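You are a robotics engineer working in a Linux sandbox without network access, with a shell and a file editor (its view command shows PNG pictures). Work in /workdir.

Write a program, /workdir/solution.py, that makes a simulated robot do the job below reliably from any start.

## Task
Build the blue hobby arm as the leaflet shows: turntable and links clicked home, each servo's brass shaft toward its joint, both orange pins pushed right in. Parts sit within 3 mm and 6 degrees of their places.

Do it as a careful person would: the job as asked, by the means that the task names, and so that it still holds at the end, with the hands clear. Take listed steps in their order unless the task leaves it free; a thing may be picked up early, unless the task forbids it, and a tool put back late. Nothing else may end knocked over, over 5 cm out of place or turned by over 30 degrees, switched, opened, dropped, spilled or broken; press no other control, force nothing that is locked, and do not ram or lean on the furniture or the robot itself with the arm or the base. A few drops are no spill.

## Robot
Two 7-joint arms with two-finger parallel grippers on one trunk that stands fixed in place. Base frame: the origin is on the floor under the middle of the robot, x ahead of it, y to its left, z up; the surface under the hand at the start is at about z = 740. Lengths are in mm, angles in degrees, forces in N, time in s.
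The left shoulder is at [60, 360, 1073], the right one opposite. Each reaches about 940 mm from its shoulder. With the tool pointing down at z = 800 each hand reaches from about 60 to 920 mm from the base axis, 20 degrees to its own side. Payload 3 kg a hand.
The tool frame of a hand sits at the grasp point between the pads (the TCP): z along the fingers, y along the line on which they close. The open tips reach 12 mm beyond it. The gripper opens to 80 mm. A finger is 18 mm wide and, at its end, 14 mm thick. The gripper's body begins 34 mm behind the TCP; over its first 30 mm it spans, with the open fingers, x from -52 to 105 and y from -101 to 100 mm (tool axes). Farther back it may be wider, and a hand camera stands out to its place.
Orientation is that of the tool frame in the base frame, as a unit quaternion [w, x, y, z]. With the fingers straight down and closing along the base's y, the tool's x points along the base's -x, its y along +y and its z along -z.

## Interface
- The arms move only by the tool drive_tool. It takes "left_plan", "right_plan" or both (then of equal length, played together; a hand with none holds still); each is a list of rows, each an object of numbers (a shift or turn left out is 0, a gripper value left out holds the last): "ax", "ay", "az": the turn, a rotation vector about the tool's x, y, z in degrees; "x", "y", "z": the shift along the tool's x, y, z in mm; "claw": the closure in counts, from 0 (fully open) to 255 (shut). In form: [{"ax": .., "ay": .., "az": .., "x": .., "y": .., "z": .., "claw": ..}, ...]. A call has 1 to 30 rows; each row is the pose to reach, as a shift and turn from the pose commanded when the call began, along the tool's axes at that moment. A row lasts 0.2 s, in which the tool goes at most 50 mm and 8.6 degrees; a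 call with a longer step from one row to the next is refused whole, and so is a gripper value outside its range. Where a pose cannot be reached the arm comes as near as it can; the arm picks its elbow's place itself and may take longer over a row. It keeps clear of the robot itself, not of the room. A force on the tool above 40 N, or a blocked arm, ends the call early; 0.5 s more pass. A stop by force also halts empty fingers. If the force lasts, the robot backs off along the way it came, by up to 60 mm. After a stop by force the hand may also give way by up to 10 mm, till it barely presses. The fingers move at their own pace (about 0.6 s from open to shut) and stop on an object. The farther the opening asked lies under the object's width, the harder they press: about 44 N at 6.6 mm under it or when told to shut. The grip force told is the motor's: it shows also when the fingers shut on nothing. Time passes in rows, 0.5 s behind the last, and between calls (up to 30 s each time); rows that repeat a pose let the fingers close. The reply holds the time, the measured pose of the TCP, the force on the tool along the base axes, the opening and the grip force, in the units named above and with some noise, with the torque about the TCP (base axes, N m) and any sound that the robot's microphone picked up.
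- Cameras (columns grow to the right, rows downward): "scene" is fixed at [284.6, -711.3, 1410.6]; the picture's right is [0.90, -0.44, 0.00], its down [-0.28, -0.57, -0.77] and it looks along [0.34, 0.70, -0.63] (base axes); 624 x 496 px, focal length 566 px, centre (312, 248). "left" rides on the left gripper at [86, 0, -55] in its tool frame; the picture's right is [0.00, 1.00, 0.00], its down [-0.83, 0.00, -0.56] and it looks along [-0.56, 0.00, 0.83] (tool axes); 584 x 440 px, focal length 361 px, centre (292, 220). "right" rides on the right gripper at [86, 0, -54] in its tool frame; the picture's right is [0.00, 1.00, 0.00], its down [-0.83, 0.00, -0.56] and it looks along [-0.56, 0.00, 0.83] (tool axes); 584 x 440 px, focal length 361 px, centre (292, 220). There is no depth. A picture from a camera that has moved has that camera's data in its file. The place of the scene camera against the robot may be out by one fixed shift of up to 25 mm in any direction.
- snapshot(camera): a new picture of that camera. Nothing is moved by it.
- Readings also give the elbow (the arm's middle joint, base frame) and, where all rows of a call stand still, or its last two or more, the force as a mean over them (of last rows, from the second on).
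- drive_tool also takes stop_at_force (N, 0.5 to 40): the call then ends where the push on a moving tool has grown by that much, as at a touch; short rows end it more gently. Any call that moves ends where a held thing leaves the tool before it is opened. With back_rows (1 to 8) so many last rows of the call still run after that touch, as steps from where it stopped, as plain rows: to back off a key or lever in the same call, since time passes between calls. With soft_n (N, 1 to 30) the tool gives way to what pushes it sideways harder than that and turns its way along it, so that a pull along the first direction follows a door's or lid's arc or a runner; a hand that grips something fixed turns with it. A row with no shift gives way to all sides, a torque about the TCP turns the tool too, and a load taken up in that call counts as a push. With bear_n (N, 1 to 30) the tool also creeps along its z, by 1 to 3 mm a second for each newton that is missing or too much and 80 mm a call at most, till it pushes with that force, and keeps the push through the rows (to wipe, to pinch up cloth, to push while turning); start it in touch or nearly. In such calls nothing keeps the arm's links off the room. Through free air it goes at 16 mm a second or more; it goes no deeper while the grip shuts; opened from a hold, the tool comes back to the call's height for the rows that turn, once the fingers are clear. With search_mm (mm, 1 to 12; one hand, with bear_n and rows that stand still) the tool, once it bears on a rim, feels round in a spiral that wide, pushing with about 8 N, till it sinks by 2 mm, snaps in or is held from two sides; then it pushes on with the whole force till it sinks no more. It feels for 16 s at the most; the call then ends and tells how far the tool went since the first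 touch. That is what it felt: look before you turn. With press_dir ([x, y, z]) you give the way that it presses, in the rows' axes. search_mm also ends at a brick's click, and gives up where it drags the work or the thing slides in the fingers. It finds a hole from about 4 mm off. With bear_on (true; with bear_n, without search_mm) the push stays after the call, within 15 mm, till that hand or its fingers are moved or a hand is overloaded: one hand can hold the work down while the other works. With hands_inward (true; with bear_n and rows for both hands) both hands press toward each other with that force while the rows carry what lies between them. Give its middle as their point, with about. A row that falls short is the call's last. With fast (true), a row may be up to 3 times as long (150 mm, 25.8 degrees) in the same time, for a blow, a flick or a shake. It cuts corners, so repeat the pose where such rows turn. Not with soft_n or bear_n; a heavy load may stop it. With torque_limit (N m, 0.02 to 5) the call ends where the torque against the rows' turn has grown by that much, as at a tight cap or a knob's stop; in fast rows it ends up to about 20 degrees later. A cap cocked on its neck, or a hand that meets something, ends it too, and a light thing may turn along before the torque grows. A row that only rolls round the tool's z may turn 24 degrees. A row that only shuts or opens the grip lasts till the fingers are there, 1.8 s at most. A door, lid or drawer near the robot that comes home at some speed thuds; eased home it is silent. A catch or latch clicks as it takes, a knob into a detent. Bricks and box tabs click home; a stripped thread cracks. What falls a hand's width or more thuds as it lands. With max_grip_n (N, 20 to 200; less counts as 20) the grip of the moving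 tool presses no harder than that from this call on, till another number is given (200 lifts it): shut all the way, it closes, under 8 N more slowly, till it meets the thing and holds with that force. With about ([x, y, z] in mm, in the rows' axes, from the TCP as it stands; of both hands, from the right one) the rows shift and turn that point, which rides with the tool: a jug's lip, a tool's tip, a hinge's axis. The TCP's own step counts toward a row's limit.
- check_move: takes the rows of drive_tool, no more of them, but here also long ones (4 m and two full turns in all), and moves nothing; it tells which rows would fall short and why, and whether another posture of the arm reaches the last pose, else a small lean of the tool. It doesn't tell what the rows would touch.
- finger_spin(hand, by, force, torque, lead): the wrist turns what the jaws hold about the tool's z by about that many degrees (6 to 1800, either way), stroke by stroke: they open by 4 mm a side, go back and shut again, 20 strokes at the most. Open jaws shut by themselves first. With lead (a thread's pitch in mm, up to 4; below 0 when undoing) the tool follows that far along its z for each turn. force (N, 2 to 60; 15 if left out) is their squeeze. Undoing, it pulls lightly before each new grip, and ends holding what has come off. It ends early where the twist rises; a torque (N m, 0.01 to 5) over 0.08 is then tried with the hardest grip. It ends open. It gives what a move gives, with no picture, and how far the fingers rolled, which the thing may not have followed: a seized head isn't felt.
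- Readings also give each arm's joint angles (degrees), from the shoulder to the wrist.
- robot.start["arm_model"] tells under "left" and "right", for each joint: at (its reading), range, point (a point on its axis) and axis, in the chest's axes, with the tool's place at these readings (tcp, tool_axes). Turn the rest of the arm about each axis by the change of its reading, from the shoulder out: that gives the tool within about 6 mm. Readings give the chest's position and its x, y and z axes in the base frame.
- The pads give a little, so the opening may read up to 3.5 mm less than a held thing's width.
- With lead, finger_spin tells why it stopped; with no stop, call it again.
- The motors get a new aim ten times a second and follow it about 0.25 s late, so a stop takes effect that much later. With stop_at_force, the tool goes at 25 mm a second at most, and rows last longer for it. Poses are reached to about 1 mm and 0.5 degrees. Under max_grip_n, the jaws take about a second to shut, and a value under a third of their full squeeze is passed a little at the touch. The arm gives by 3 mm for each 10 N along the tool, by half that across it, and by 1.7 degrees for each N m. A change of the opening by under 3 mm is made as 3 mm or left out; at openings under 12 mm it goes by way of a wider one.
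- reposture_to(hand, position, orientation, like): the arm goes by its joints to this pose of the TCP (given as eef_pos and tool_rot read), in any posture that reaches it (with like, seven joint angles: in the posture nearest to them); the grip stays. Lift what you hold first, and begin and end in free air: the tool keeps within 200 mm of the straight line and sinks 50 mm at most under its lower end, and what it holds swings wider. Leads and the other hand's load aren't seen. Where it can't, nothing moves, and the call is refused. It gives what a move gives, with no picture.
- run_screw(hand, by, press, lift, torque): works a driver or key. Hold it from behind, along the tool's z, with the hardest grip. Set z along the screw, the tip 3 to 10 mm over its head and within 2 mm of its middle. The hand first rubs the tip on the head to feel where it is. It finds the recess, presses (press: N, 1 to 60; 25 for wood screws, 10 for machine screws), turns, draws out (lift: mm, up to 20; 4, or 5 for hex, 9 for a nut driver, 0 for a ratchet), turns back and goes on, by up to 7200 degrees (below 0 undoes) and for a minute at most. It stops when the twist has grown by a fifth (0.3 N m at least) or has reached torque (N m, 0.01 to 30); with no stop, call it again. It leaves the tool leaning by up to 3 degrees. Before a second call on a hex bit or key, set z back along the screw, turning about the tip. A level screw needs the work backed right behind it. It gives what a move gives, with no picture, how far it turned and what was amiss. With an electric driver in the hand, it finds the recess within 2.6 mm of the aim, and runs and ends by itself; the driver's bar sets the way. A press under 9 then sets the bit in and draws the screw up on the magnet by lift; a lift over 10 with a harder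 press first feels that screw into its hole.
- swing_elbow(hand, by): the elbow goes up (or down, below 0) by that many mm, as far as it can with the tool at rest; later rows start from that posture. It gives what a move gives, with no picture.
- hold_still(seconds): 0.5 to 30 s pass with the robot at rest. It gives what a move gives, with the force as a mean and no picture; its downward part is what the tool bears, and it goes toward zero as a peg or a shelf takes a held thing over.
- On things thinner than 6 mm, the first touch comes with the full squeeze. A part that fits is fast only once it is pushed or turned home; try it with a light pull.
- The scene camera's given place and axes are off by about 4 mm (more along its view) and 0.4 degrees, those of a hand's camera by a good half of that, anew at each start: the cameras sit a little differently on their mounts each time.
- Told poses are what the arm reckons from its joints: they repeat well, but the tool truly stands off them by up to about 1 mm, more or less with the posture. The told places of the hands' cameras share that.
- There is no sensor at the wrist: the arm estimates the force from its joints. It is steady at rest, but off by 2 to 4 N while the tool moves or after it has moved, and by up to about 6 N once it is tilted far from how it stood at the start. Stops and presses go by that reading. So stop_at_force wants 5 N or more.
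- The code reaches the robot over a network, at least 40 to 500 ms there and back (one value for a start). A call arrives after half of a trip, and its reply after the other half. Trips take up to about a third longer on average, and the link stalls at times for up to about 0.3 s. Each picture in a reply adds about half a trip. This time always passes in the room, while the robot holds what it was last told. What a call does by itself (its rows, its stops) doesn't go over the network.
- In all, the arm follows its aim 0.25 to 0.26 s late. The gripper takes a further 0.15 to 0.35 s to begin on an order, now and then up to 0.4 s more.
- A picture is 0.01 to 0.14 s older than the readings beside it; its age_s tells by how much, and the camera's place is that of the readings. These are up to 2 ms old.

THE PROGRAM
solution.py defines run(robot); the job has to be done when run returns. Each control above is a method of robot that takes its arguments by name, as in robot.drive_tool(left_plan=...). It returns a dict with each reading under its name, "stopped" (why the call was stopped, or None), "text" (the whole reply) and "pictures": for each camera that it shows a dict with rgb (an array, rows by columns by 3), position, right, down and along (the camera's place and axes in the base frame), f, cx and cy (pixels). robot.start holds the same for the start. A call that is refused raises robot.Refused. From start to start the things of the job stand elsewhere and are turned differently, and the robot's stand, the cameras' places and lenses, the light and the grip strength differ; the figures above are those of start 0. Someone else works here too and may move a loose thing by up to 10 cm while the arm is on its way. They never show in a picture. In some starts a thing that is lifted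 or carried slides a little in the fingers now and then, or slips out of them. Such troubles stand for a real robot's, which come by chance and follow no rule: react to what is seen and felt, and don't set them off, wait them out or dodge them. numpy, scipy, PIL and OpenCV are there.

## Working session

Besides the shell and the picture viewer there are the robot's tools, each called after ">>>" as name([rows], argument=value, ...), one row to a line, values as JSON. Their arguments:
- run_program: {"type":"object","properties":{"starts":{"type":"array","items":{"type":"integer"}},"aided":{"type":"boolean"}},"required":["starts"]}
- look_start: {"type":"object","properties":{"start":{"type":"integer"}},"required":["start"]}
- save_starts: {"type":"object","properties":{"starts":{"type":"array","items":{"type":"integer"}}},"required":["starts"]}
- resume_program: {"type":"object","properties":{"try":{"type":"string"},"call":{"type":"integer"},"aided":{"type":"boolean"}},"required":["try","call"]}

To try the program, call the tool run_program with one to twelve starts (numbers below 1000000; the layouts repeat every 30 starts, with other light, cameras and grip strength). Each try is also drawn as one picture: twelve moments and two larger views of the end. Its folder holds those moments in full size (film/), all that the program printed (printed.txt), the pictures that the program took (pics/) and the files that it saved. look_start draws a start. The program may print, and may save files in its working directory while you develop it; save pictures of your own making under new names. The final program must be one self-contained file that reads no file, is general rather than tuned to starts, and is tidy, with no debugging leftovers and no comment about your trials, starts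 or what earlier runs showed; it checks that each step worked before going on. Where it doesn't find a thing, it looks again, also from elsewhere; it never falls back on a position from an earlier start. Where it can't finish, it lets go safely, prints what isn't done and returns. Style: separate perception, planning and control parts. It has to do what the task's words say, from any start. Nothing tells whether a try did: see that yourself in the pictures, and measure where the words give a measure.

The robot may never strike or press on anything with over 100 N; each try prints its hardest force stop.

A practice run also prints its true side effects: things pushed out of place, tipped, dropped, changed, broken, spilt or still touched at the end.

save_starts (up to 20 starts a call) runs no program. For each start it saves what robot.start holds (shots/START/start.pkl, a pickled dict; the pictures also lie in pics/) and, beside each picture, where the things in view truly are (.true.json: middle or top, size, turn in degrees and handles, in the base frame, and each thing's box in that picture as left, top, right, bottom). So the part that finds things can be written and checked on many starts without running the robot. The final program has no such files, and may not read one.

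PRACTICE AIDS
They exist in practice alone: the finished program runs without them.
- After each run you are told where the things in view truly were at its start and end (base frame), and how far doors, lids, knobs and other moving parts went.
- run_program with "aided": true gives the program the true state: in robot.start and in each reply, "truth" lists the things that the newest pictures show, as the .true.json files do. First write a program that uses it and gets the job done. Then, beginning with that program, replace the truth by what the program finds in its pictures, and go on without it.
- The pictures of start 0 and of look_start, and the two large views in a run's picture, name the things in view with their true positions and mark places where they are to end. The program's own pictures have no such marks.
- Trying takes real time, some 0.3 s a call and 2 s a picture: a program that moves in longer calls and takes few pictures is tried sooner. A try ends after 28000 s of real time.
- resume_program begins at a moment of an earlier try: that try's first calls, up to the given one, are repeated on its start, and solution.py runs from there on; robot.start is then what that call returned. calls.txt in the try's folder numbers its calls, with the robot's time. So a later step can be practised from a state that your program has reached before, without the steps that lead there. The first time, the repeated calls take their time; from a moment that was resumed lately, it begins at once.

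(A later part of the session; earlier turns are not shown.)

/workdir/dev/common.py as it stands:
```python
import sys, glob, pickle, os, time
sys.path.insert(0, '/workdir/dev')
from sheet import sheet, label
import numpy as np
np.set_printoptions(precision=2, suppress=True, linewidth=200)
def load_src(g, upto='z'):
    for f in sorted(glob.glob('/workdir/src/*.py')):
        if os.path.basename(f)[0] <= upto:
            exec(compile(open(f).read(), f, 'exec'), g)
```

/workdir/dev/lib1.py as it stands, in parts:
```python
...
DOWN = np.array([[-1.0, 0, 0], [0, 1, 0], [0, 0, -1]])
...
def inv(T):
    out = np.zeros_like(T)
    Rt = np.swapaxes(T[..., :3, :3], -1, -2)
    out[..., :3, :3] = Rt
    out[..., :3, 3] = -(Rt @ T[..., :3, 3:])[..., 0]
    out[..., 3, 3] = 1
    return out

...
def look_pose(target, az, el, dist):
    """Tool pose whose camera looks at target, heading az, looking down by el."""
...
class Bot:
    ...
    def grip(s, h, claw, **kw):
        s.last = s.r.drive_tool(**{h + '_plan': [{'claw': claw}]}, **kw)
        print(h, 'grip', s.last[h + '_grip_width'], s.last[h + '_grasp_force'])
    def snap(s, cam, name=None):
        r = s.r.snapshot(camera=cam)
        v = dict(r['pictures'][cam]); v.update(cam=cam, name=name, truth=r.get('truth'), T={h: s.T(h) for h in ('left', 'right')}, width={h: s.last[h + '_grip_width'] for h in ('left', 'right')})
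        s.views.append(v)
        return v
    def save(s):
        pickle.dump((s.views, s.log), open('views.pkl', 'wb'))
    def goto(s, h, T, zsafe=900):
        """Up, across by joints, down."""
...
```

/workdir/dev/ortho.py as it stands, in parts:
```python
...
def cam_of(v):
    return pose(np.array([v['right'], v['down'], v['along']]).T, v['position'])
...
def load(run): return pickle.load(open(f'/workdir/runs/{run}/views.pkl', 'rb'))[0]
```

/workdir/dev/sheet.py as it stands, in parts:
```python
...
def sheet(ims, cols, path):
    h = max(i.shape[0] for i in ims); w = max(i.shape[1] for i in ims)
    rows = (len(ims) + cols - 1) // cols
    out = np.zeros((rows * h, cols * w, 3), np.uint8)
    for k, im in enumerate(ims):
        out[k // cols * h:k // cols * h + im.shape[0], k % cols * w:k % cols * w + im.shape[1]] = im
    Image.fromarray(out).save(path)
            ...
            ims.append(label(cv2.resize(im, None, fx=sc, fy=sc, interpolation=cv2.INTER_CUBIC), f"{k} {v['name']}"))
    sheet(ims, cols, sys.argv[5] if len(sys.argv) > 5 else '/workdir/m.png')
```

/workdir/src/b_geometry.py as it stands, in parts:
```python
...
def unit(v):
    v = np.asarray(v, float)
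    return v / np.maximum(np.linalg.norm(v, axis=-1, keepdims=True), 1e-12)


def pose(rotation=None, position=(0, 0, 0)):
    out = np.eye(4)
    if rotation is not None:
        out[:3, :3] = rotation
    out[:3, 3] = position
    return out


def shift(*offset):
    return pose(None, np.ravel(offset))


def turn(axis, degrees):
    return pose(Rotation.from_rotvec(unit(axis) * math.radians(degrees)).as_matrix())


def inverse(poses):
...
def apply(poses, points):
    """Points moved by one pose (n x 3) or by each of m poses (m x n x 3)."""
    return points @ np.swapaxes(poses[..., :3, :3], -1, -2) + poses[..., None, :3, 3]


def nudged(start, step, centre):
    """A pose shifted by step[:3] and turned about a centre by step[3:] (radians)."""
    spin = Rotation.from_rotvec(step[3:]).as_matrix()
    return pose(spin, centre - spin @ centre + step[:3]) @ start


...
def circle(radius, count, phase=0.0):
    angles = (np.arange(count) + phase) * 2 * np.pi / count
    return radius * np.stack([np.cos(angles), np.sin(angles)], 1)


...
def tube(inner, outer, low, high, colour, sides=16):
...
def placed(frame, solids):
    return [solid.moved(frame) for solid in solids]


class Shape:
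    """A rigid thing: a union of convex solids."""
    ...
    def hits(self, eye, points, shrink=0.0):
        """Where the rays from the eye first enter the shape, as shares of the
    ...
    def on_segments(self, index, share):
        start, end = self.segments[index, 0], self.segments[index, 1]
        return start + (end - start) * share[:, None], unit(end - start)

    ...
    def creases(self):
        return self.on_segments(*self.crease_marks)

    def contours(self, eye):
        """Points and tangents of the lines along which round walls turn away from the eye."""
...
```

```bash
cd /workdir; cat > src/d_view.py <<'EOF'


# ============================================================ PERCEPTION


class View:
    """One picture with the pose of its camera (x right, y down, z along)."""

    def __init__(self, rgb, camera, focal, centre):
        self.rgb, self.camera, self.focal = rgb, camera, focal
        self.centre = np.asarray(centre, float) - 0.5
        self.height, self.width = rgb.shape[:2]

    @property
    def eye(self):
        return self.camera[:3, 3]

    @cached_property
    def smooth(self):
        return cv2.GaussianBlur(self.rgb.astype(np.float32), (0, 0), 0.7)

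    def project(self, points):
        local = (points - self.eye) @ self.camera[:3, :3]
        depth = np.maximum(local[..., 2], 1.0)
        return local[..., :2] / depth[..., None] * self.focal + self.centre, depth

    def rays(self, pixels):
        flat = (pixels - self.centre) / self.focal
        return np.concatenate([flat, np.ones(flat.shape[:-1] + (1,))], -1) @ self.camera[:3, :3].T

    def covers(self, pixels, border=0):
        return ((pixels[..., 0] >= border) & (pixels[..., 0] <= self.width - 1 - border)
                & (pixels[..., 1] >= border) & (pixels[..., 1] <= self.height - 1 - border))

    def across(self, points, tangents):
        """Pixels of points on lines, the lines' normals in the picture, and how
        a point's shift in space moves it along that normal (pixels per mm)."""
        pixels, depth = self.project(points)
        along = unit(self.project(points + 0.1 * tangents)[0] - pixels)
        normals = np.stack([-along[:, 1], along[:, 0]], 1)
        tilt = -(normals * (pixels - self.centre)).sum(1)
        gain = np.column_stack([normals * self.focal, tilt]) / depth[:, None]
        return pixels, normals, gain @ self.camera[:3, :3].T

    def edges_near(self, pixels, normals, reach):
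        """Offset along each normal of the likeliest edge, and its contrast per pixel."""
        steps = np.arange(-reach - 1, reach + 1.01, 0.5)
        along = np.stack([normals[:, 1], -normals[:, 0]], 1)
        line = pixels[:, None] + normals[:, None] * steps[:, None]
        profile = sum(cv2.remap(self.smooth, (line + side * along[:, None]).astype(np.float32), None,
                                cv2.INTER_LINEAR, borderMode=cv2.BORDER_REPLICATE) for side in (-1.2, 0, 1.2)) / 3
        slope = np.linalg.norm(profile[:, 2:] - profile[:, :-2], axis=2)
        before, here, after = slope[:, :-2], slope[:, 1:-1], slope[:, 2:]
        places = steps[2:-2]
        merit = np.where((here >= before) & (here > after), np.sqrt(here) * np.exp(-(places / reach) ** 2), 0)
        rows, best = np.arange(len(pixels)), merit.argmax(1)
        before, here, after = before[rows, best], here[rows, best], after[rows, best]
        fine = 0.25 * (before - after) / np.minimum(before - 2 * here + after, -1e-6)
        return places[best] + np.clip(fine, -0.5, 0.5), np.where(merit[rows, best] > 0, here, 0)
EOF
cat > dev/fitdims.py <<'EOF'
from ortho import *
exec(open('/workdir/src/d_view.py').read())
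BLUE, NAVY, BLACK, ORANGE, GREY, WHITE, BRASS = range(7)
def visible(shape, eye, pts):
    d = unit(pts - eye)
    return shape.hits(eye, pts - 0.35 * d, 0.04)[0] >= 1
def overlay(view, items, sc=3, half=None, gamma=0.75):
    allp = []
    for shape, T in items:
        eye = apply(inverse(T), view.eye[None])[0]
        p, t = [np.vstack(x) for x in zip(shape.creases, shape.contours(eye))]
        ok = visible(shape, eye, p)
        allp.append(view.project(apply(T, p[ok]))[0])
    px = np.vstack(allp); px = px[view.covers(px)]
    lo = np.maximum(px.min(0).astype(int) - 10, 0); hi = px.max(0).astype(int) + 10
    im = view.rgb[lo[1]:hi[1], lo[0]:hi[0]]
    if half: sc = half / max(im.shape[:2])
    im = cv2.resize((255 * (im / 255.) ** gamma).astype(np.uint8), None, fx=sc, fy=sc, interpolation=cv2.INTER_CUBIC)
    for q in px:
        q = (q - lo + .5) * sc - .5
        cv2.circle(im, (int(q[0] * 8), int(q[1] * 8)), 6, (255, 0, 0), -1, cv2.LINE_AA, 3)
    return np.ascontiguousarray(im[::-1, ::-1])

class Bundle:
    """groups: list of dict(views=[raw], T=pose, eye=key of hand-eye)"""
    def __init__(s, build, dims, groups, eyes, fixed=(), view_sigma=(0.4, 0.1), eye_free=True, dim_sigma=2.0, others=None):
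        s.build, s.dims, s.groups, s.eyes, s.fixed = build, dict(dims), groups, eyes, fixed
        s.d0 = dict(dims); s.view_sigma = view_sigma; s.eye_free = eye_free; s.dim_sigma = dim_sigma
        for g in groups:
            g['V'] = [View(v['rgb'], cam_of(v), v['f'], (v['cx'], v['cy'])) for v in g['views']]
            g.setdefault('dv', [np.zeros(6) for v in g['views']])
            eyes.setdefault(g['eye'], np.zeros(6))
        s.update()
    def update(s):
        for g in s.groups:
            for V, v, dv in zip(g['V'], g['views'], g['dv']):
                e = s.eyes[g['eye']] + dv
                V.camera = cam_of(v) @ pose(Rotation.from_rotvec(e[3:]).as_matrix(), e[:3])
    def step(s, reach, free_dims=True):
        names = [k for k in s.dims if k not in s.fixed] if free_dims else []
        shape = Shape(s.build(**s.dims)); marks = shape.crease_marks
        alt = [Shape(s.build(**{**s.dims, k: s.dims[k] + 0.01})) for k in names]
        ek = sorted({g['eye'] for g in s.groups})
        nv = sum(len(g['V']) for g in s.groups)
        N = len(names) + 6 * len(s.groups) + 6 * len(ek) + 6 * nv
        H = np.zeros((N, N)); b = np.zeros(N)
        o_g = len(names); o_e = o_g + 6 * len(s.groups); o_v = o_e + 6 * len(ek); iv = 0
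        res = []
        dcre = [(a.on_segments(*marks)[0] - shape.creases[0]) / 0.01 for a in alt]
        for gi, g in enumerate(s.groups):
            T = g['T']
            for V, dv in zip(g['V'], g['dv']):
                eye = apply(inverse(T), V.eye[None])[0]
                cp, ct = shape.contours(eye)
                p = np.vstack([shape.creases[0], cp]); t = np.vstack([shape.creases[1], ct])
                dp = []
                for a, dc in zip(alt, dcre):
                    c2 = a.contours(eye)[0]
                    dp.append(np.vstack([dc, (c2 - cp) / 0.01 if len(c2) == len(cp) else cp * 0]))
                ok = visible(shape, eye, p)
                P = apply(T, p); px, nrm, gain = V.across(P, t @ T[:3, :3].T)
                ok &= V.covers(px, 8)
                if not g.get('nomask'): ok &= ~((px[:, 1] > 305) & (np.abs(px[:, 0] - 292) > 110))
                for oshape, oT in g.get('others', []):
                    ok &= oshape.hits(apply(inverse(oT), V.eye[None])[0], apply(inverse(oT), P))[0] >= 1
                P, px, nrm, gain = P[ok], px[ok], nrm[ok], gain[ok]
                off, con = V.edges_near(px, nrm, reach)
                w = np.clip((con - 2) / 10, 0, 1) / (1 + (off / (0.3 * reach)) ** 2) / 0.6 ** 2 / 3
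                res.append(off[con > 6])
                J = np.zeros((len(P), N))
                gl = gain @ T[:3, :3]
                for k in range(len(names)): J[:, k] = (gl * dp[k][ok]).sum(1)
                J[:, o_g + 6 * gi:o_g + 6 * gi + 6] = np.hstack([gain, np.cross(P - T[:3, 3], gain)])
                Jc = -np.hstack([gain @ V.camera[:3, :3], np.cross(P - V.eye, gain) @ V.camera[:3, :3]])
                e = o_e + 6 * ek.index(g['eye'])
                J[:, e:e + 6] = Jc; J[:, o_v + 6 * iv:o_v + 6 * iv + 6] = Jc
                H += J.T @ (J * w[:, None]); b += J.T @ (w * off)
                pr = np.r_[[1 / s.view_sigma[0] ** 2] * 3, [1 / np.radians(s.view_sigma[1]) ** 2] * 3]
                sl = slice(o_v + 6 * iv, o_v + 6 * iv + 6); H[sl, sl] += np.diag(pr); b[sl] -= pr * dv
                iv += 1
            sl = slice(o_g + 6 * gi, o_g + 6 * gi + 6)
            pr = np.r_[[1e-2] * 3, [10] * 3]
            if g.get('flat'): pr[2] = 1e6; pr[3:5] = 1e9
            H[sl, sl] += np.diag(pr)
        for k, n in enumerate(names):
            H[k, k] += 1 / s.dim_sigma ** 2; b[k] -= (s.dims[n] - s.d0[n]) / s.dim_sigma ** 2
        for k, key in enumerate(ek):
            sl = slice(o_e + 6 * k, o_e + 6 * k + 6)
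            pr = np.r_[[1 / 2. ** 2] * 3, [1 / np.radians(0.3) ** 2] * 3]
            if s.eye_free: H[sl, sl] += np.diag(pr); b[sl] -= pr * s.eyes[key]
            else: H[sl, sl] += np.diag(pr) * 1e8
        x = np.linalg.solve(H, b); s.sd = dict(zip(names, np.sqrt(np.diag(np.linalg.inv(H)))))
        for k, n in enumerate(names): s.dims[n] += x[k]
        iv = 0
        for gi, g in enumerate(s.groups):
            g['T'] = nudged(g['T'], x[o_g + 6 * gi:o_g + 6 * gi + 6], g['T'][:3, 3])
            for dv in g['dv']:
                dv += x[o_v + 6 * iv:o_v + 6 * iv + 6]; iv += 1
        for k, key in enumerate(ek): s.eyes[key] = s.eyes[key] + x[o_e + 6 * k:o_e + 6 * k + 6]
        s.update()
        return np.median(np.abs(np.concatenate(res)))
    def run(s, rigid=(8, 8, 6, 6, 4), free=(5, 5, 4, 4, 3, 3, 2, 2, 2, 2)):
        for r in rigid: m = s.step(r, False)
        for r in free: m = s.step(r)
        print('median |res|', round(m, 3)); print(', '.join(f'{k}={v:.2f}' + (f'(±{s.sd[k]:.1f})' if s.sd.get(k, 0) > 0.15 else '') for k, v in s.dims.items()))
        for g in s.groups:
            print(g['eye'], 'T', g['T'][:3, 3], Rotation.from_matrix(g['T'][:3, :3]).as_euler('ZYX', degrees=True), 'eye', s.eyes[g['eye']][:3], np.degrees(s.eyes[g['eye']][3:]), 'dv rms', np.sqrt((np.array(g['dv']) ** 2).mean(0)) * [1, 1, 1, 57, 57, 57])
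        return s
    def show(s, path='/workdir/m.png', cols=3, size=620, which=None):
        shape = Shape(s.build(**s.dims))
        ims = [overlay(V, [(shape, g['T'])], half=size) for g in s.groups for V in g['V']]
        if which: ims = [ims[i] for i in which]
        sheet(ims, cols, path)
def pick(V, pre): return [v for v in V if v['name'].startswith(pre)]
def load_eyes():
    return pickle.load(open('/workdir/dev/eyes.pkl', 'rb')) if os.path.exists('/workdir/dev/eyes.pkl') else {}
def save_eyes(e): pickle.dump(e, open('/workdir/dev/eyes.pkl', 'wb'))
def truth_pose(c, yaw, R=None, centre=(0, 0, 0)):
    return shift(c) @ turn(Z, yaw) @ (np.eye(4) if R is None else R) @ shift(-np.array(centre, float))
EOF
cat > dev/f_base.py <<'EOF'
from fitdims import *
V = load('006_start25')
def base(R, h, hc, ri, ro, hr, p0, p1, pw, ph, l0, lh, sx, sr, sh):
    s = rod(R, 0, hc, BLUE, sides=32) + rod(R - 1, hc, h, BLUE, sides=32) + tube(ri, ro, h, hr, BLUE)
    for a in (45, 135, 225, 315):
        s += placed(turn(Z, a), box((p0, p1), pw, (h, ph), BLUE) + box((l0, p1), pw, (ph, lh), BLUE))
    for x in (-sx, sx): s += placed(shift(x, 0, 0), rod(sr, h, sh, GREY, sides=8))
    return s
d = dict(R=46, h=5, hc=4, ri=14.5, ro=17.5, hr=10, p0=22, p1=33, pw=12, ph=20, l0=29.5, lh=25, sx=38, sr=3.7, sh=6.5)
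eyes = load_eyes()
B = Bundle(base, d, [dict(views=pick(V, 'base'), T=truth_pose([620, 15, 740], -90), eye='25right', flat=True)], eyes, view_sigma=(0.2, 0.05)).run()
B.show(); save_eyes(eyes)
EOF
time python3 dev/f_base.py
```

```text
median |res| 0.36
R=48.08(±0.4), h=2.33, hc=1.03, ri=15.01, ro=17.99, hr=9.30, p0=23.71(±0.2), p1=34.26(±0.3), pw=12.06, ph=18.47(±0.2), l0=30.61(±0.2), lh=22.48(±0.2), sx=40.22(±0.3), sr=3.98, sh=5.14
25right T [619.18  15.05 740.  ] [-90.17  -0.    -0.  ] eye [-0.97 -2.29 -4.86] [0.07 0.04 0.04] dv rms [0.14 0.12 0.21 0.03 0.02 0.01]
real	0m5.410s
user	0m8.901s
sys	0m0.136s
```

View /workdir/m.png

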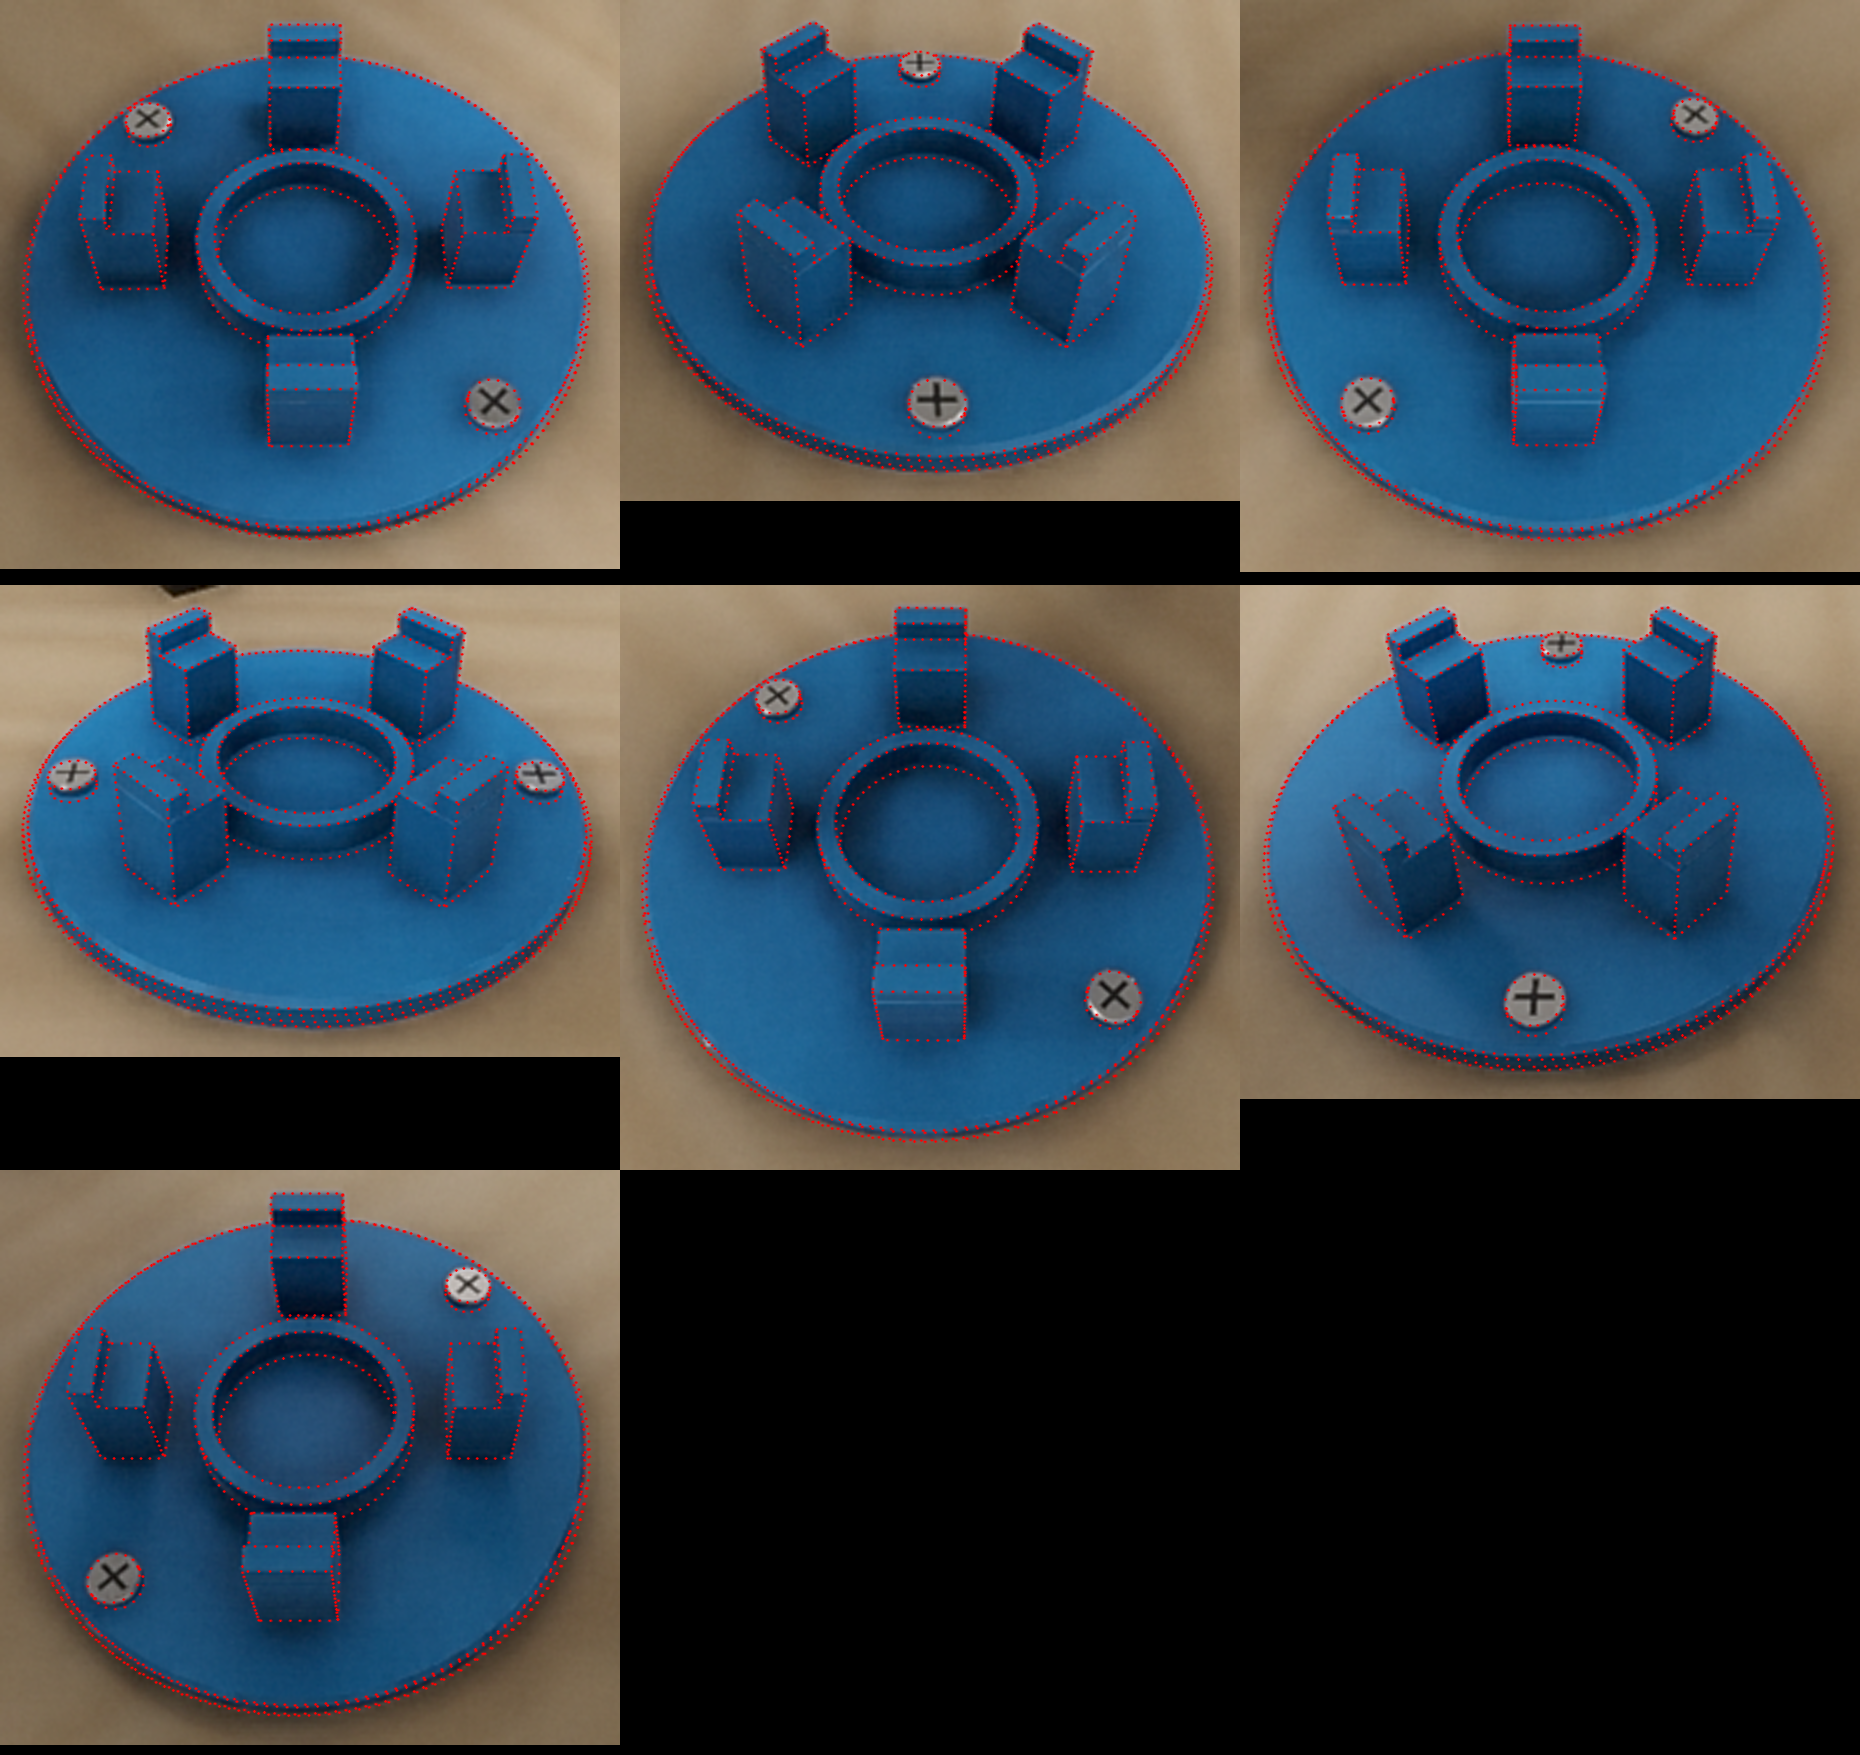

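```bash
cd /workdir; cat dev/lib1.py > solution.py; cat >> solution.py <<'EOF'

def run(robot):
    b = Bot(robot)
    truth = {t['name']: t for t in robot.start['truth']}
    c = np.array(truth['finger stand']['centre']) + [55, 270, 5]
    b.goto('left', pose(DOWN, [400, 450, 1050]))
    for h, sg in (('right', 1), ('left', -1)):
        for az, el, d in [(0, 56, 300), (0, 56, 150), (0, 30, 170), (0, 35, 300), (45, 75, 260), (90, 56, 150), (90, 40, 280), (140, 56, 240), (140, 56, 160), (-60, 56, 160), (-90, 56, 260), (-45, 45, 210)]:
            if b.goto(h, look_pose(c, sg * az, el, d), 900): b.snap(h, f'cal{h}_{az}_{el}_{d}')
            else: print('skip', h, az, el)
        b.goto(h, look_pose(c + [-150, -200 * sg, 0], 0, 56, 300), 900)
        b.snap(h, f'own{h}_0')
        for claw in (80, 160, 215, 255):
            b.grip(h, claw); b.snap(h, f'own{h}_{claw}')
        b.grip(h, 0); b.snap(h, f'own{h}_0b')
        b.goto(h, pose(DOWN, [400, -450 * sg, 1050]))
    b.save()
EOF
```

```text
(no output)
```

>>> run_program(starts=[25,29,27,0,3,9,14,22], aided=true)

```text
start 25: the program ran to its end; ended at 109 s after 77 calls; force stops 0; side effects: none; picture: runs/008_start25/film.png
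truly, at the start (base frame, mm): base motor middle [447.0, -136.0, 755.0], turned 140.0 degrees; ring bearing middle [483.0, 111.0, 745.0], turned 131.0 degrees; large servo middle [716.0, 46.0, 760.0], turned -57.0 degrees; small servo middle [510.0, 37.0, 752.0], turned -64.0 degrees; gripper palm middle [614.0, -132.0, 756.0], turned 140.0 degrees; gripper finger middle [493.0, -335.0, 749.0], turned -70.0 degrees; gripper finger middle [487.0, -22.0, 749.0], turned 63.0 degrees; joint pin middle [535.0, -113.0, 748.0], turned -103.0 degrees; joint pin middle [535.0, -192.0, 748.0], turned -93.0 degrees; turntable middle [646.0, 182.0, 766.0], turned -61.0 degrees; upper arm link middle [757.0, -50.0, 812.0], turned -87.0 degrees; forearm link middle [749.0, -182.0, 764.0], turned -87.0 degrees; finger stand middle [565.0, -255.0, 747.0], turned -90.0 degrees; target cup middle [545.0, -410.0, 762.0], turned 90.0 degrees; target cup middle [655.0, -410.0, 762.0], turned 90.0 degrees; screw pack middle [555.0, 445.0, 748.0], turned -98.0 degrees
truly, at the end (base frame, mm): base motor middle [447.0, -136.0, 755.0], turned 140.0 degrees; ring bearing middle [483.0, 111.0, 745.0], turned 131.0 degrees; large servo middle [716.0, 46.0, 760.0], turned -57.0 degrees; small servo middle [510.0, 37.0, 752.0], turned -64.0 degrees; gripper palm middle [614.0, -132.0, 756.0], turned 140.0 degrees; gripper finger middle [493.0, -335.0, 749.0], turned -70.0 degrees; gripper finger middle [487.0, -22.0, 749.0], turned 63.0 degrees; joint pin middle [535.0, -113.0, 748.0], turned -103.0 degrees; joint pin middle [535.0, -192.0, 748.0], turned -93.0 degrees; turntable middle [646.0, 182.0, 766.0], turned -61.0 degrees; upper arm link middle [757.0, -50.0, 812.0], turned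 -87.0 degrees; forearm link middle [749.0, -182.0, 764.0], turned -87.0 degrees; target cup middle [545.0, -490.0, 762.0], turned 90.0 degrees; target cup middle [545.0, -410.0, 762.0], turned 90.0 degrees; screw pack middle [555.0, 445.0, 748.0], turned -98.0 degrees; white spares box right front ear middle [519.0, 553.0, 741.0], turned to -0.0 degrees (shut 90.0, open 0.0)
truly, parts that move: white spares box right side turns from 90 (shut) to 0 (open) degrees: -0 at the start, -0 to -0 on the way, -0 at the end; white spares box right front ear turns from 90 (shut) to 0 (open) degrees: -0 at the start, -0 to -0 on the way, -0 at the end
right grip 55.1 0.0
right grip 30.0 0.0
right grip 12.9 0.0
right grip 0.0 34.5
right grip 79.8 0.2
left grip 55.1 0.1
left grip 30.0 0.0
left grip 12.9 0.1
left grip 0.0 34.8
left grip 79.8 0.1

start 29: the program ran to its end; ended at 120 s after 77 calls; force stops 0; side effects: none; picture: runs/008_start29/film.png
truly, at the start (base frame, mm): base motor middle [436.0, 48.0, 755.0], turned 37.0 degrees; ring bearing middle [441.0, -199.0, 745.0], turned -46.0 degrees; large servo middle [753.0, -4.0, 760.0], turned 44.0 degrees; small servo middle [522.0, -123.0, 752.0], turned -76.0 degrees; gripper palm middle [618.0, -429.0, 756.0], turned 112.0 degrees; gripper finger middle [331.0, -179.0, 749.0], turned -147.0 degrees; gripper finger middle [625.0, -263.0, 749.0], turned -66.0 degrees; joint pin middle [499.0, -80.0, 748.0], turned -118.0 degrees; joint pin middle [544.0, -180.0, 748.0], turned -96.0 degrees; turntable middle [647.0, 34.0, 766.0], turned 91.0 degrees; upper arm link middle [679.0, -75.0, 759.0], turned 102.0 degrees; forearm link middle [734.0, -148.0, 753.0], turned 153.0 degrees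; finger stand middle [565.0, -355.0, 747.0], turned -90.0 degrees; target cup middle [545.0, -510.0, 762.0], turned 90.0 degrees; screw pack middle [555.0, 345.0, 748.0], turned -98.0 degrees; grease tin middle [675.0, 350.0, 748.0], turned -80.0 degrees
truly, at the end (base frame, mm): base motor middle [436.0, 48.0, 755.0], turned 37.0 degrees; ring bearing middle [441.0, -199.0, 745.0], turned -46.0 degrees; large servo middle [753.0, -4.0, 760.0], turned 44.0 degrees; small servo middle [522.0, -123.0, 752.0], turned -76.0 degrees; gripper palm middle [618.0, -429.0, 756.0], turned 112.0 degrees; gripper finger middle [331.0, -179.0, 749.0], turned -147.0 degrees; gripper finger middle [625.0, -263.0, 749.0], turned -66.0 degrees; joint pin middle [499.0, -80.0, 748.0], turned -118.0 degrees; joint pin middle [544.0, -180.0, 748.0], turned -96.0 degrees; turntable middle [647.0, 34.0, 766.0], turned 91.0 degrees; upper arm link middle [679.0, -75.0, 759.0], turned 102.0 degrees; forearm link middle [734.0, -148.0, 753.0], turned 153.0 degrees; target cup middle [545.0, -510.0, 762.0], turned 90.0 degrees; white spares box right front ear middle [519.0, 453.0, 741.0], turned to -0.0 degrees (shut 90.0, open 0.0); white spares box inner wall middle [461.0, 560.0, 741.0], turned to -0.0 degrees (shut 90.0, open 0.0); white spares box wall top middle [490.0, 560.0, 741.0], turned to -0.0 degrees (shut 90.0, open 0.0)
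truly, parts that move: white spares box right front ear turns from 90 (shut) to 0 (open) degrees: -0 at the start, -0 to -0 on the way, -0 at the end; white spares box inner wall turns from 90 (shut) to 0 (open) degrees: -0 at the start, -0 to -0 on the way, -0 at the end; white spares box wall top turns from 90 (shut) to 0 (open) degrees: -0 at the start, -0 to -0 on the way, -0 at the end
right grip 55.1 0.1
right grip 30.1 0.0
right grip 13.0 0.0
right grip 0.0 22.8
right grip 79.7 0.1
left grip 55.1 0.1
left grip 30.1 0.0
left grip 13.0 0.1
left grip 0.0 22.5
left grip 79.9 0.0

start 27: the program ran to its end; ended at 123 s after 77 calls; force stops 0; side effects: none; picture: runs/008_start27/film.png
truly, at the start (base frame, mm): base motor middle [615.0, 213.0, 755.0], turned -37.0 degrees; ring bearing middle [492.0, 87.0, 745.0], turned -75.0 degrees; large servo middle [720.0, 138.0, 760.0], turned -3.0 degrees; small servo middle [528.0, -19.0, 752.0], turned -122.0 degrees; gripper palm middle [663.0, -329.0, 756.0], turned -68.0 degrees; gripper finger middle [474.0, -271.0, 749.0], turned 104.0 degrees; gripper finger middle [787.0, -229.0, 749.0], turned -91.0 degrees; joint pin middle [556.0, -58.0, 748.0], turned -92.0 degrees; joint pin middle [594.0, -175.0, 748.0], turned -70.0 degrees; turntable middle [516.0, 204.0, 766.0], turned 113.0 degrees; upper arm link middle [741.0, -22.0, 760.0], turned 160.0 degrees; forearm link middle [661.0, -198.0, 748.0], turned 85.0 degrees; screw pack middle [555.0, 445.0, 748.0], turned -98.0 degrees; finger stand middle [565.0, -255.0, 747.0], turned -90.0 degrees; grease tin middle [675.0, 450.0, 748.0], turned -80.0 degrees; target cup middle [655.0, -410.0, 762.0], turned 90.0 degrees
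truly, at the end (base frame, mm): base motor middle [615.0, 213.0, 755.0], turned -37.0 degrees; ring bearing middle [492.0, 87.0, 745.0], turned -75.0 degrees; large servo middle [720.0, 138.0, 760.0], turned -3.0 degrees; small servo middle [528.0, -19.0, 752.0], turned -122.0 degrees; gripper palm middle [663.0, -329.0, 756.0], turned -68.0 degrees; gripper finger middle [474.0, -271.0, 749.0], turned 104.0 degrees; gripper finger middle [787.0, -229.0, 749.0], turned -91.0 degrees; joint pin middle [556.0, -58.0, 748.0], turned -92.0 degrees; joint pin middle [594.0, -175.0, 748.0], turned -70.0 degrees; turntable middle [516.0, 204.0, 766.0], turned 113.0 degrees; upper arm link middle [741.0, -22.0, 760.0], turned 160.0 degrees; forearm link middle [661.0, -198.0, 748.0], turned 85.0 degrees; target cup middle [545.0, -490.0, 762.0], turned 90.0 degrees; target cup middle [545.0, -410.0, 762.0], turned 90.0 degrees; screw pack middle [555.0, 445.0, 748.0], turned -98.0 degrees; target cup middle [655.0, -490.0, 762.0], turned 90.0 degrees
truly, parts that move: white spares box right front ear turns from 90 (shut) to 0 (open) degrees: -0 at the start, -0 to -0 on the way, -0 at the end
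right grip 54.9 0.1
right grip 30.0 0.0
right grip 12.9 0.0
right grip 0.0 30.1
right grip 79.2 0.0
left grip 54.9 0.0
left grip 30.0 0.1
left grip 12.9 0.0
left grip 0.0 30.1
left grip 79.6 0.1

start 0: the program ran to its end; ended at 129 s after 77 calls; force stops 0; side effects: none; picture: runs/008_start0/film.png
truly, at the start (base frame, mm): base motor middle [529.0, 177.0, 755.0], turned 86.0 degrees; ring bearing middle [530.0, 70.0, 745.0], turned 128.0 degrees; large servo middle [766.0, 105.0, 760.0], turned 129.0 degrees; small servo middle [578.0, -11.0, 752.0], turned 29.0 degrees; gripper palm middle [880.0, -288.0, 756.0], turned 68.0 degrees; gripper finger middle [718.0, -246.0, 749.0], turned -8.0 degrees; gripper finger middle [532.0, -346.0, 749.0], turned -23.0 degrees; joint pin middle [690.0, -179.0, 748.0], turned -117.0 degrees; joint pin middle [682.0, -69.0, 748.0], turned -94.0 degrees; turntable middle [683.0, 135.0, 766.0], turned -100.0 degrees; upper arm link middle [750.0, -1.0, 759.0], turned 88.0 degrees; forearm link middle [798.0, -144.0, 753.0], turned -155.0 degrees; finger stand middle [615.0, -255.0, 747.0], turned -90.0 degrees; target cup middle [595.0, -410.0, 762.0], turned 90.0 degrees; screw pack middle [605.0, 445.0, 748.0], turned -98.0 degrees; target cup middle [705.0, -410.0, 762.0], turned 90.0 degrees
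truly, at the end (base frame, mm): base motor middle [529.0, 177.0, 755.0], turned 86.0 degrees; ring bearing middle [530.0, 70.0, 745.0], turned 128.0 degrees; large servo middle [766.0, 105.0, 760.0], turned 129.0 degrees; small servo middle [578.0, -11.0, 752.0], turned 29.0 degrees; gripper palm middle [880.0, -288.0, 756.0], turned 68.0 degrees; gripper finger middle [718.0, -246.0, 749.0], turned -8.0 degrees; gripper finger middle [532.0, -346.0, 749.0], turned -23.0 degrees; joint pin middle [690.0, -179.0, 748.0], turned -117.0 degrees; joint pin middle [682.0, -69.0, 748.0], turned -94.0 degrees; turntable middle [683.0, 135.0, 766.0], turned -100.0 degrees; upper arm link middle [750.0, -1.0, 759.0], turned 88.0 degrees; forearm link middle [798.0, -144.0, 753.0], turned -155.0 degrees; target cup middle [595.0, -410.0, 762.0], turned 90.0 degrees; target cup middle [595.0, -490.0, 762.0], turned 90.0 degrees; screw pack middle [605.0, 445.0, 748.0], turned -98.0 degrees; white spares box right side middle [656.0, 553.0, 741.0], turned to -0.0 degrees (shut 90.0, open 0.0)
truly, parts that move: white spares box right front ear turns from 90 (shut) to 0 (open) degrees: -0 at the start, -0 to -0 on the way, -0 at the end; white spares box right side turns from 90 (shut) to 0 (open) degrees: -0 at the start, -0 to -0 on the way, -0 at the end
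right grip 55.0 0.1
right grip 30.0 0.1
right grip 12.9 0.1
right grip 0.0 33.7
right grip 80.0 0.0
left grip 55.0 0.0
left grip 30.0 0.1
left grip 12.9 0.1
left grip 0.0 33.9
left grip 79.6 0.0

start 3: the program ran to its end; ended at 104 s after 76 calls; force stops 0; side effects: none; picture: runs/008_start3/film.png
truly, at the start (base frame, mm): base motor middle [577.0, 148.0, 755.0], turned 171.0 degrees; ring bearing middle [550.0, 263.0, 745.0], turned -86.0 degrees; large servo middle [778.0, 236.0, 760.0], turned 23.0 degrees; small servo middle [574.0, -34.0, 752.0], turned -89.0 degrees; gripper palm middle [831.0, -296.0, 756.0], turned 18.0 degrees; gripper finger middle [409.0, -88.0, 749.0], turned 145.0 degrees; gripper finger middle [717.0, -223.0, 749.0], turned 26.0 degrees; joint pin middle [549.0, 48.0, 748.0], turned -84.0 degrees; joint pin middle [648.0, -12.0, 748.0], turned -105.0 degrees; turntable middle [679.0, 252.0, 766.0], turned 68.0 degrees; upper arm link middle [748.0, 74.0, 759.0], turned -133.0 degrees; forearm link middle [702.0, -109.0, 748.0], turned 91.0 degrees; finger stand middle [615.0, -205.0, 747.0], turned -90.0 degrees; target cup middle [595.0, -360.0, 762.0], turned 90.0 degrees; target cup middle [705.0, -360.0, 762.0], turned 90.0 degrees; target cup middle [595.0, -440.0, 762.0], turned 90.0 degrees
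truly, at the end (base frame, mm): base motor middle [577.0, 148.0, 755.0], turned 171.0 degrees; ring bearing middle [550.0, 263.0, 745.0], turned -86.0 degrees; large servo middle [778.0, 236.0, 760.0], turned 23.0 degrees; small servo middle [574.0, -34.0, 752.0], turned -89.0 degrees; gripper palm middle [831.0, -296.0, 756.0], turned 18.0 degrees; gripper finger middle [409.0, -88.0, 749.0], turned 145.0 degrees; gripper finger middle [717.0, -223.0, 749.0], turned 26.0 degrees; joint pin middle [549.0, 48.0, 748.0], turned -84.0 degrees; joint pin middle [648.0, -12.0, 748.0], turned -105.0 degrees; turntable middle [679.0, 252.0, 766.0], turned 68.0 degrees; upper arm link middle [748.0, 74.0, 759.0], turned -133.0 degrees; forearm link middle [702.0, -109.0, 748.0], turned 91.0 degrees; target cup middle [595.0, -440.0, 762.0], turned 90.0 degrees; target cup middle [595.0, -360.0, 762.0], turned 90.0 degrees; screw pack middle [605.0, 495.0, 748.0], turned -98.0 degrees; target cup middle [705.0, -440.0, 762.0], turned 90.0 degrees
truly, parts that move: white spares box right side turns from 90 (shut) to 0 (open) degrees: -0 at the start, -0 to -0 on the way, -0 at the end
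skip right 45 75
right grip 55.1 0.2
right grip 29.9 0.0
right grip 12.9 0.0
right grip 0.0 28.0
right grip 79.7 0.1
left grip 55.1 0.1
left grip 29.9 0.1
left grip 12.9 0.0
left grip 0.0 27.5
left grip 79.6 0.0

start 9: the program ran to its end; ended at 112 s after 77 calls; force stops 0; side effects: none; picture: runs/008_start9/film.png
truly, at the start (base frame, mm): base motor middle [653.0, -148.0, 755.0], turned -25.0 degrees; ring bearing middle [562.0, 135.0, 745.0], turned 154.0 degrees; large servo middle [759.0, 102.0, 760.0], turned 74.0 degrees; small servo middle [497.0, -19.0, 752.0], turned -158.0 degrees; gripper palm middle [746.0, -432.0, 756.0], turned 159.0 degrees; gripper finger middle [604.0, -242.0, 749.0], turned 177.0 degrees; gripper finger middle [645.0, -353.0, 749.0], turned -178.0 degrees; joint pin middle [448.0, -125.0, 748.0], turned -100.0 degrees; joint pin middle [429.0, -176.0, 748.0], turned -113.0 degrees; turntable middle [672.0, 111.0, 766.0], turned -102.0 degrees; upper arm link middle [718.0, -17.0, 759.0], turned 52.0 degrees; forearm link middle [759.0, -146.0, 752.0], turned 133.0 degrees; screw pack middle [555.0, 395.0, 748.0], turned -98.0 degrees; finger stand middle [565.0, -305.0, 747.0], turned -90.0 degrees; grease tin middle [675.0, 400.0, 748.0], turned -80.0 degrees; target cup middle [545.0, -460.0, 762.0], turned 90.0 degrees
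truly, at the end (base frame, mm): base motor middle [653.0, -148.0, 755.0], turned -25.0 degrees; ring bearing middle [562.0, 135.0, 745.0], turned 154.0 degrees; large servo middle [759.0, 102.0, 760.0], turned 74.0 degrees; small servo middle [497.0, -19.0, 752.0], turned -158.0 degrees; gripper palm middle [746.0, -432.0, 756.0], turned 159.0 degrees; gripper finger middle [604.0, -242.0, 749.0], turned 177.0 degrees; gripper finger middle [645.0, -353.0, 749.0], turned -178.0 degrees; joint pin middle [448.0, -125.0, 748.0], turned -100.0 degrees; joint pin middle [429.0, -176.0, 748.0], turned -113.0 degrees; turntable middle [672.0, 111.0, 766.0], turned -102.0 degrees; upper arm link middle [718.0, -17.0, 759.0], turned 52.0 degrees; forearm link middle [759.0, -146.0, 752.0], turned 133.0 degrees; target cup middle [545.0, -460.0, 762.0], turned 90.0 degrees; target cup middle [545.0, -540.0, 762.0], turned 90.0 degrees; white spares box right front ear middle [519.0, 503.0, 741.0], turned to -0.0 degrees (shut 90.0, open 0.0); screw pack middle [555.0, 395.0, 748.0], turned -98.0 degrees
truly, parts that move: white spares box right side turns from 90 (shut) to 0 (open) degrees: -0 at the start, -0 to -0 on the way, -0 at the end; white spares box right front ear turns from 90 (shut) to 0 (open) degrees: -0 at the start, -0 to -0 on the way, -0 at the end
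right grip 55.0 0.1
right grip 30.1 0.1
right grip 13.1 0.0
right grip 0.0 29.2
right grip 80.0 0.0
left grip 55.0 0.1
left grip 30.1 0.0
left grip 13.1 0.1
left grip 0.0 29.3
left grip 80.0 0.1

start 14: the program ran to its end; ended at 123 s after 77 calls; force stops 0; side effects: none; picture: runs/008_start14/film.png
truly, at the start (base frame, mm): base motor middle [556.0, 110.0, 755.0], turned -159.0 degrees; ring bearing middle [440.0, -82.0, 745.0], turned 174.0 degrees; large servo middle [787.0, 124.0, 760.0], turned -137.0 degrees; small servo middle [523.0, -38.0, 752.0], turned 178.0 degrees; gripper palm middle [664.0, -317.0, 756.0], turned 32.0 degrees; gripper finger middle [621.0, -79.0, 749.0], turned 108.0 degrees; gripper finger middle [643.0, -186.0, 749.0], turned -85.0 degrees; joint pin middle [448.0, 6.0, 748.0], turned -90.0 degrees; joint pin middle [456.0, -162.0, 748.0], turned -105.0 degrees; turntable middle [686.0, 189.0, 766.0], turned -109.0 degrees; upper arm link middle [736.0, 46.0, 759.0], turned -174.0 degrees; forearm link middle [771.0, -77.0, 752.0], turned -59.0 degrees; finger stand middle [565.0, -255.0, 747.0], turned -90.0 degrees; target cup middle [545.0, -410.0, 762.0], turned 90.0 degrees; target cup middle [655.0, -410.0, 762.0], turned 90.0 degrees; target cup middle [545.0, -490.0, 762.0], turned 90.0 degrees
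truly, at the end (base frame, mm): base motor middle [556.0, 110.0, 755.0], turned -159.0 degrees; ring bearing middle [440.0, -82.0, 745.0], turned 174.0 degrees; large servo middle [787.0, 124.0, 760.0], turned -137.0 degrees; small servo middle [523.0, -38.0, 752.0], turned 178.0 degrees; gripper palm middle [664.0, -317.0, 756.0], turned 32.0 degrees; gripper finger middle [621.0, -79.0, 749.0], turned 108.0 degrees; gripper finger middle [643.0, -186.0, 749.0], turned -85.0 degrees; joint pin middle [448.0, 6.0, 748.0], turned -90.0 degrees; joint pin middle [456.0, -162.0, 748.0], turned -105.0 degrees; turntable middle [686.0, 189.0, 766.0], turned -109.0 degrees; upper arm link middle [736.0, 46.0, 759.0], turned -174.0 degrees; forearm link middle [771.0, -77.0, 752.0], turned -59.0 degrees; target cup middle [545.0, -490.0, 762.0], turned 90.0 degrees; target cup middle [545.0, -410.0, 762.0], turned 90.0 degrees; screw pack middle [555.0, 445.0, 748.0], turned -98.0 degrees; target cup middle [655.0, -490.0, 762.0], turned 90.0 degrees
truly, parts that move: white spares box right side turns from 90 (shut) to 0 (open) degrees: -0 at the start, -0 to -0 on the way, -0 at the end
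right grip 55.1 0.0
right grip 30.1 0.1
right grip 13.0 0.1
right grip 0.0 33.2
right grip 79.9 0.1
left grip 55.1 0.0
left grip 30.1 0.0
left grip 13.0 0.0
left grip 0.0 33.4
left grip 79.7 0.1

start 22: the program ran to its end; ended at 115 s after 77 calls; force stops 0; side effects: none; picture: runs/008_start22/film.png
truly, at the start (base frame, mm): base motor middle [486.0, -77.0, 755.0], turned -107.0 degrees; ring bearing middle [435.0, 40.0, 745.0], turned -1.0 degrees; large servo middle [713.0, 107.0, 760.0], turned -151.0 degrees; small servo middle [638.0, -79.0, 752.0], turned 162.0 degrees; gripper palm middle [661.0, -239.0, 756.0], turned -123.0 degrees; gripper finger middle [803.0, -342.0, 749.0], turned 154.0 degrees; gripper finger middle [346.0, -129.0, 749.0], turned 45.0 degrees; joint pin middle [662.0, -144.0, 748.0], turned -127.0 degrees; joint pin middle [559.0, -176.0, 748.0], turned -119.0 degrees; turntable middle [585.0, 142.0, 766.0], turned -67.0 degrees; upper arm link middle [736.0, 7.0, 759.0], turned 48.0 degrees; forearm link middle [744.0, -110.0, 753.0], turned -89.0 degrees; finger stand middle [565.0, -255.0, 747.0], turned -90.0 degrees; target cup middle [545.0, -410.0, 762.0], turned 90.0 degrees; target cup middle [655.0, -410.0, 762.0], turned 90.0 degrees; screw pack middle [555.0, 445.0, 748.0], turned -98.0 degrees
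truly, at the end (base frame, mm): ring bearing middle [435.0, 40.0, 745.0], turned -1.0 degrees; large servo middle [713.0, 107.0, 760.0], turned -151.0 degrees; small servo middle [638.0, -79.0, 752.0], turned 162.0 degrees; gripper palm middle [661.0, -239.0, 756.0], turned -123.0 degrees; gripper finger middle [803.0, -342.0, 749.0], turned 154.0 degrees; joint pin middle [662.0, -144.0, 748.0], turned -127.0 degrees; joint pin middle [559.0, -176.0, 748.0], turned -119.0 degrees; turntable middle [585.0, 142.0, 766.0], turned -67.0 degrees; upper arm link middle [736.0, 7.0, 759.0], turned 48.0 degrees; forearm link middle [744.0, -110.0, 753.0], turned -89.0 degrees; target cup middle [545.0, -490.0, 762.0], turned 90.0 degrees; target cup middle [545.0, -410.0, 762.0], turned 90.0 degrees; screw pack middle [555.0, 445.0, 748.0], turned -98.0 degrees; white spares box right side middle [606.0, 553.0, 741.0], turned to -0.0 degrees (shut 90.0, open 0.0); target cup middle [655.0, -490.0, 762.0], turned 90.0 degrees; target cup middle [655.0, -410.0, 762.0], turned 90.0 degrees
truly, parts that move: white spares box right side turns from 90 (shut) to 0 (open) degrees: -0 at the start, -0 to -0 on the way, -0 at the end; white spares box right front ear turns from 90 (shut) to 0 (open) degrees: -0 at the start, -0 to -0 on the way, -0 at the end
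right grip 55.2 0.1
right grip 30.0 0.1
right grip 12.8 0.1
right grip 0.0 27.6
right grip 79.6 0.0
left grip 55.2 0.1
left grip 30.0 0.1
left grip 12.8 0.0
left grip 0.0 27.2
left grip 80.0 0.1
```

```bash
cd /workdir; ls runs
```

```text
003_start3
004_start0
005_start26
006_start25
007_start25
007_start27
007_start29
008_start0
008_start14
008_start22
008_start25
008_start27
008_start29
008_start3
008_start9
```

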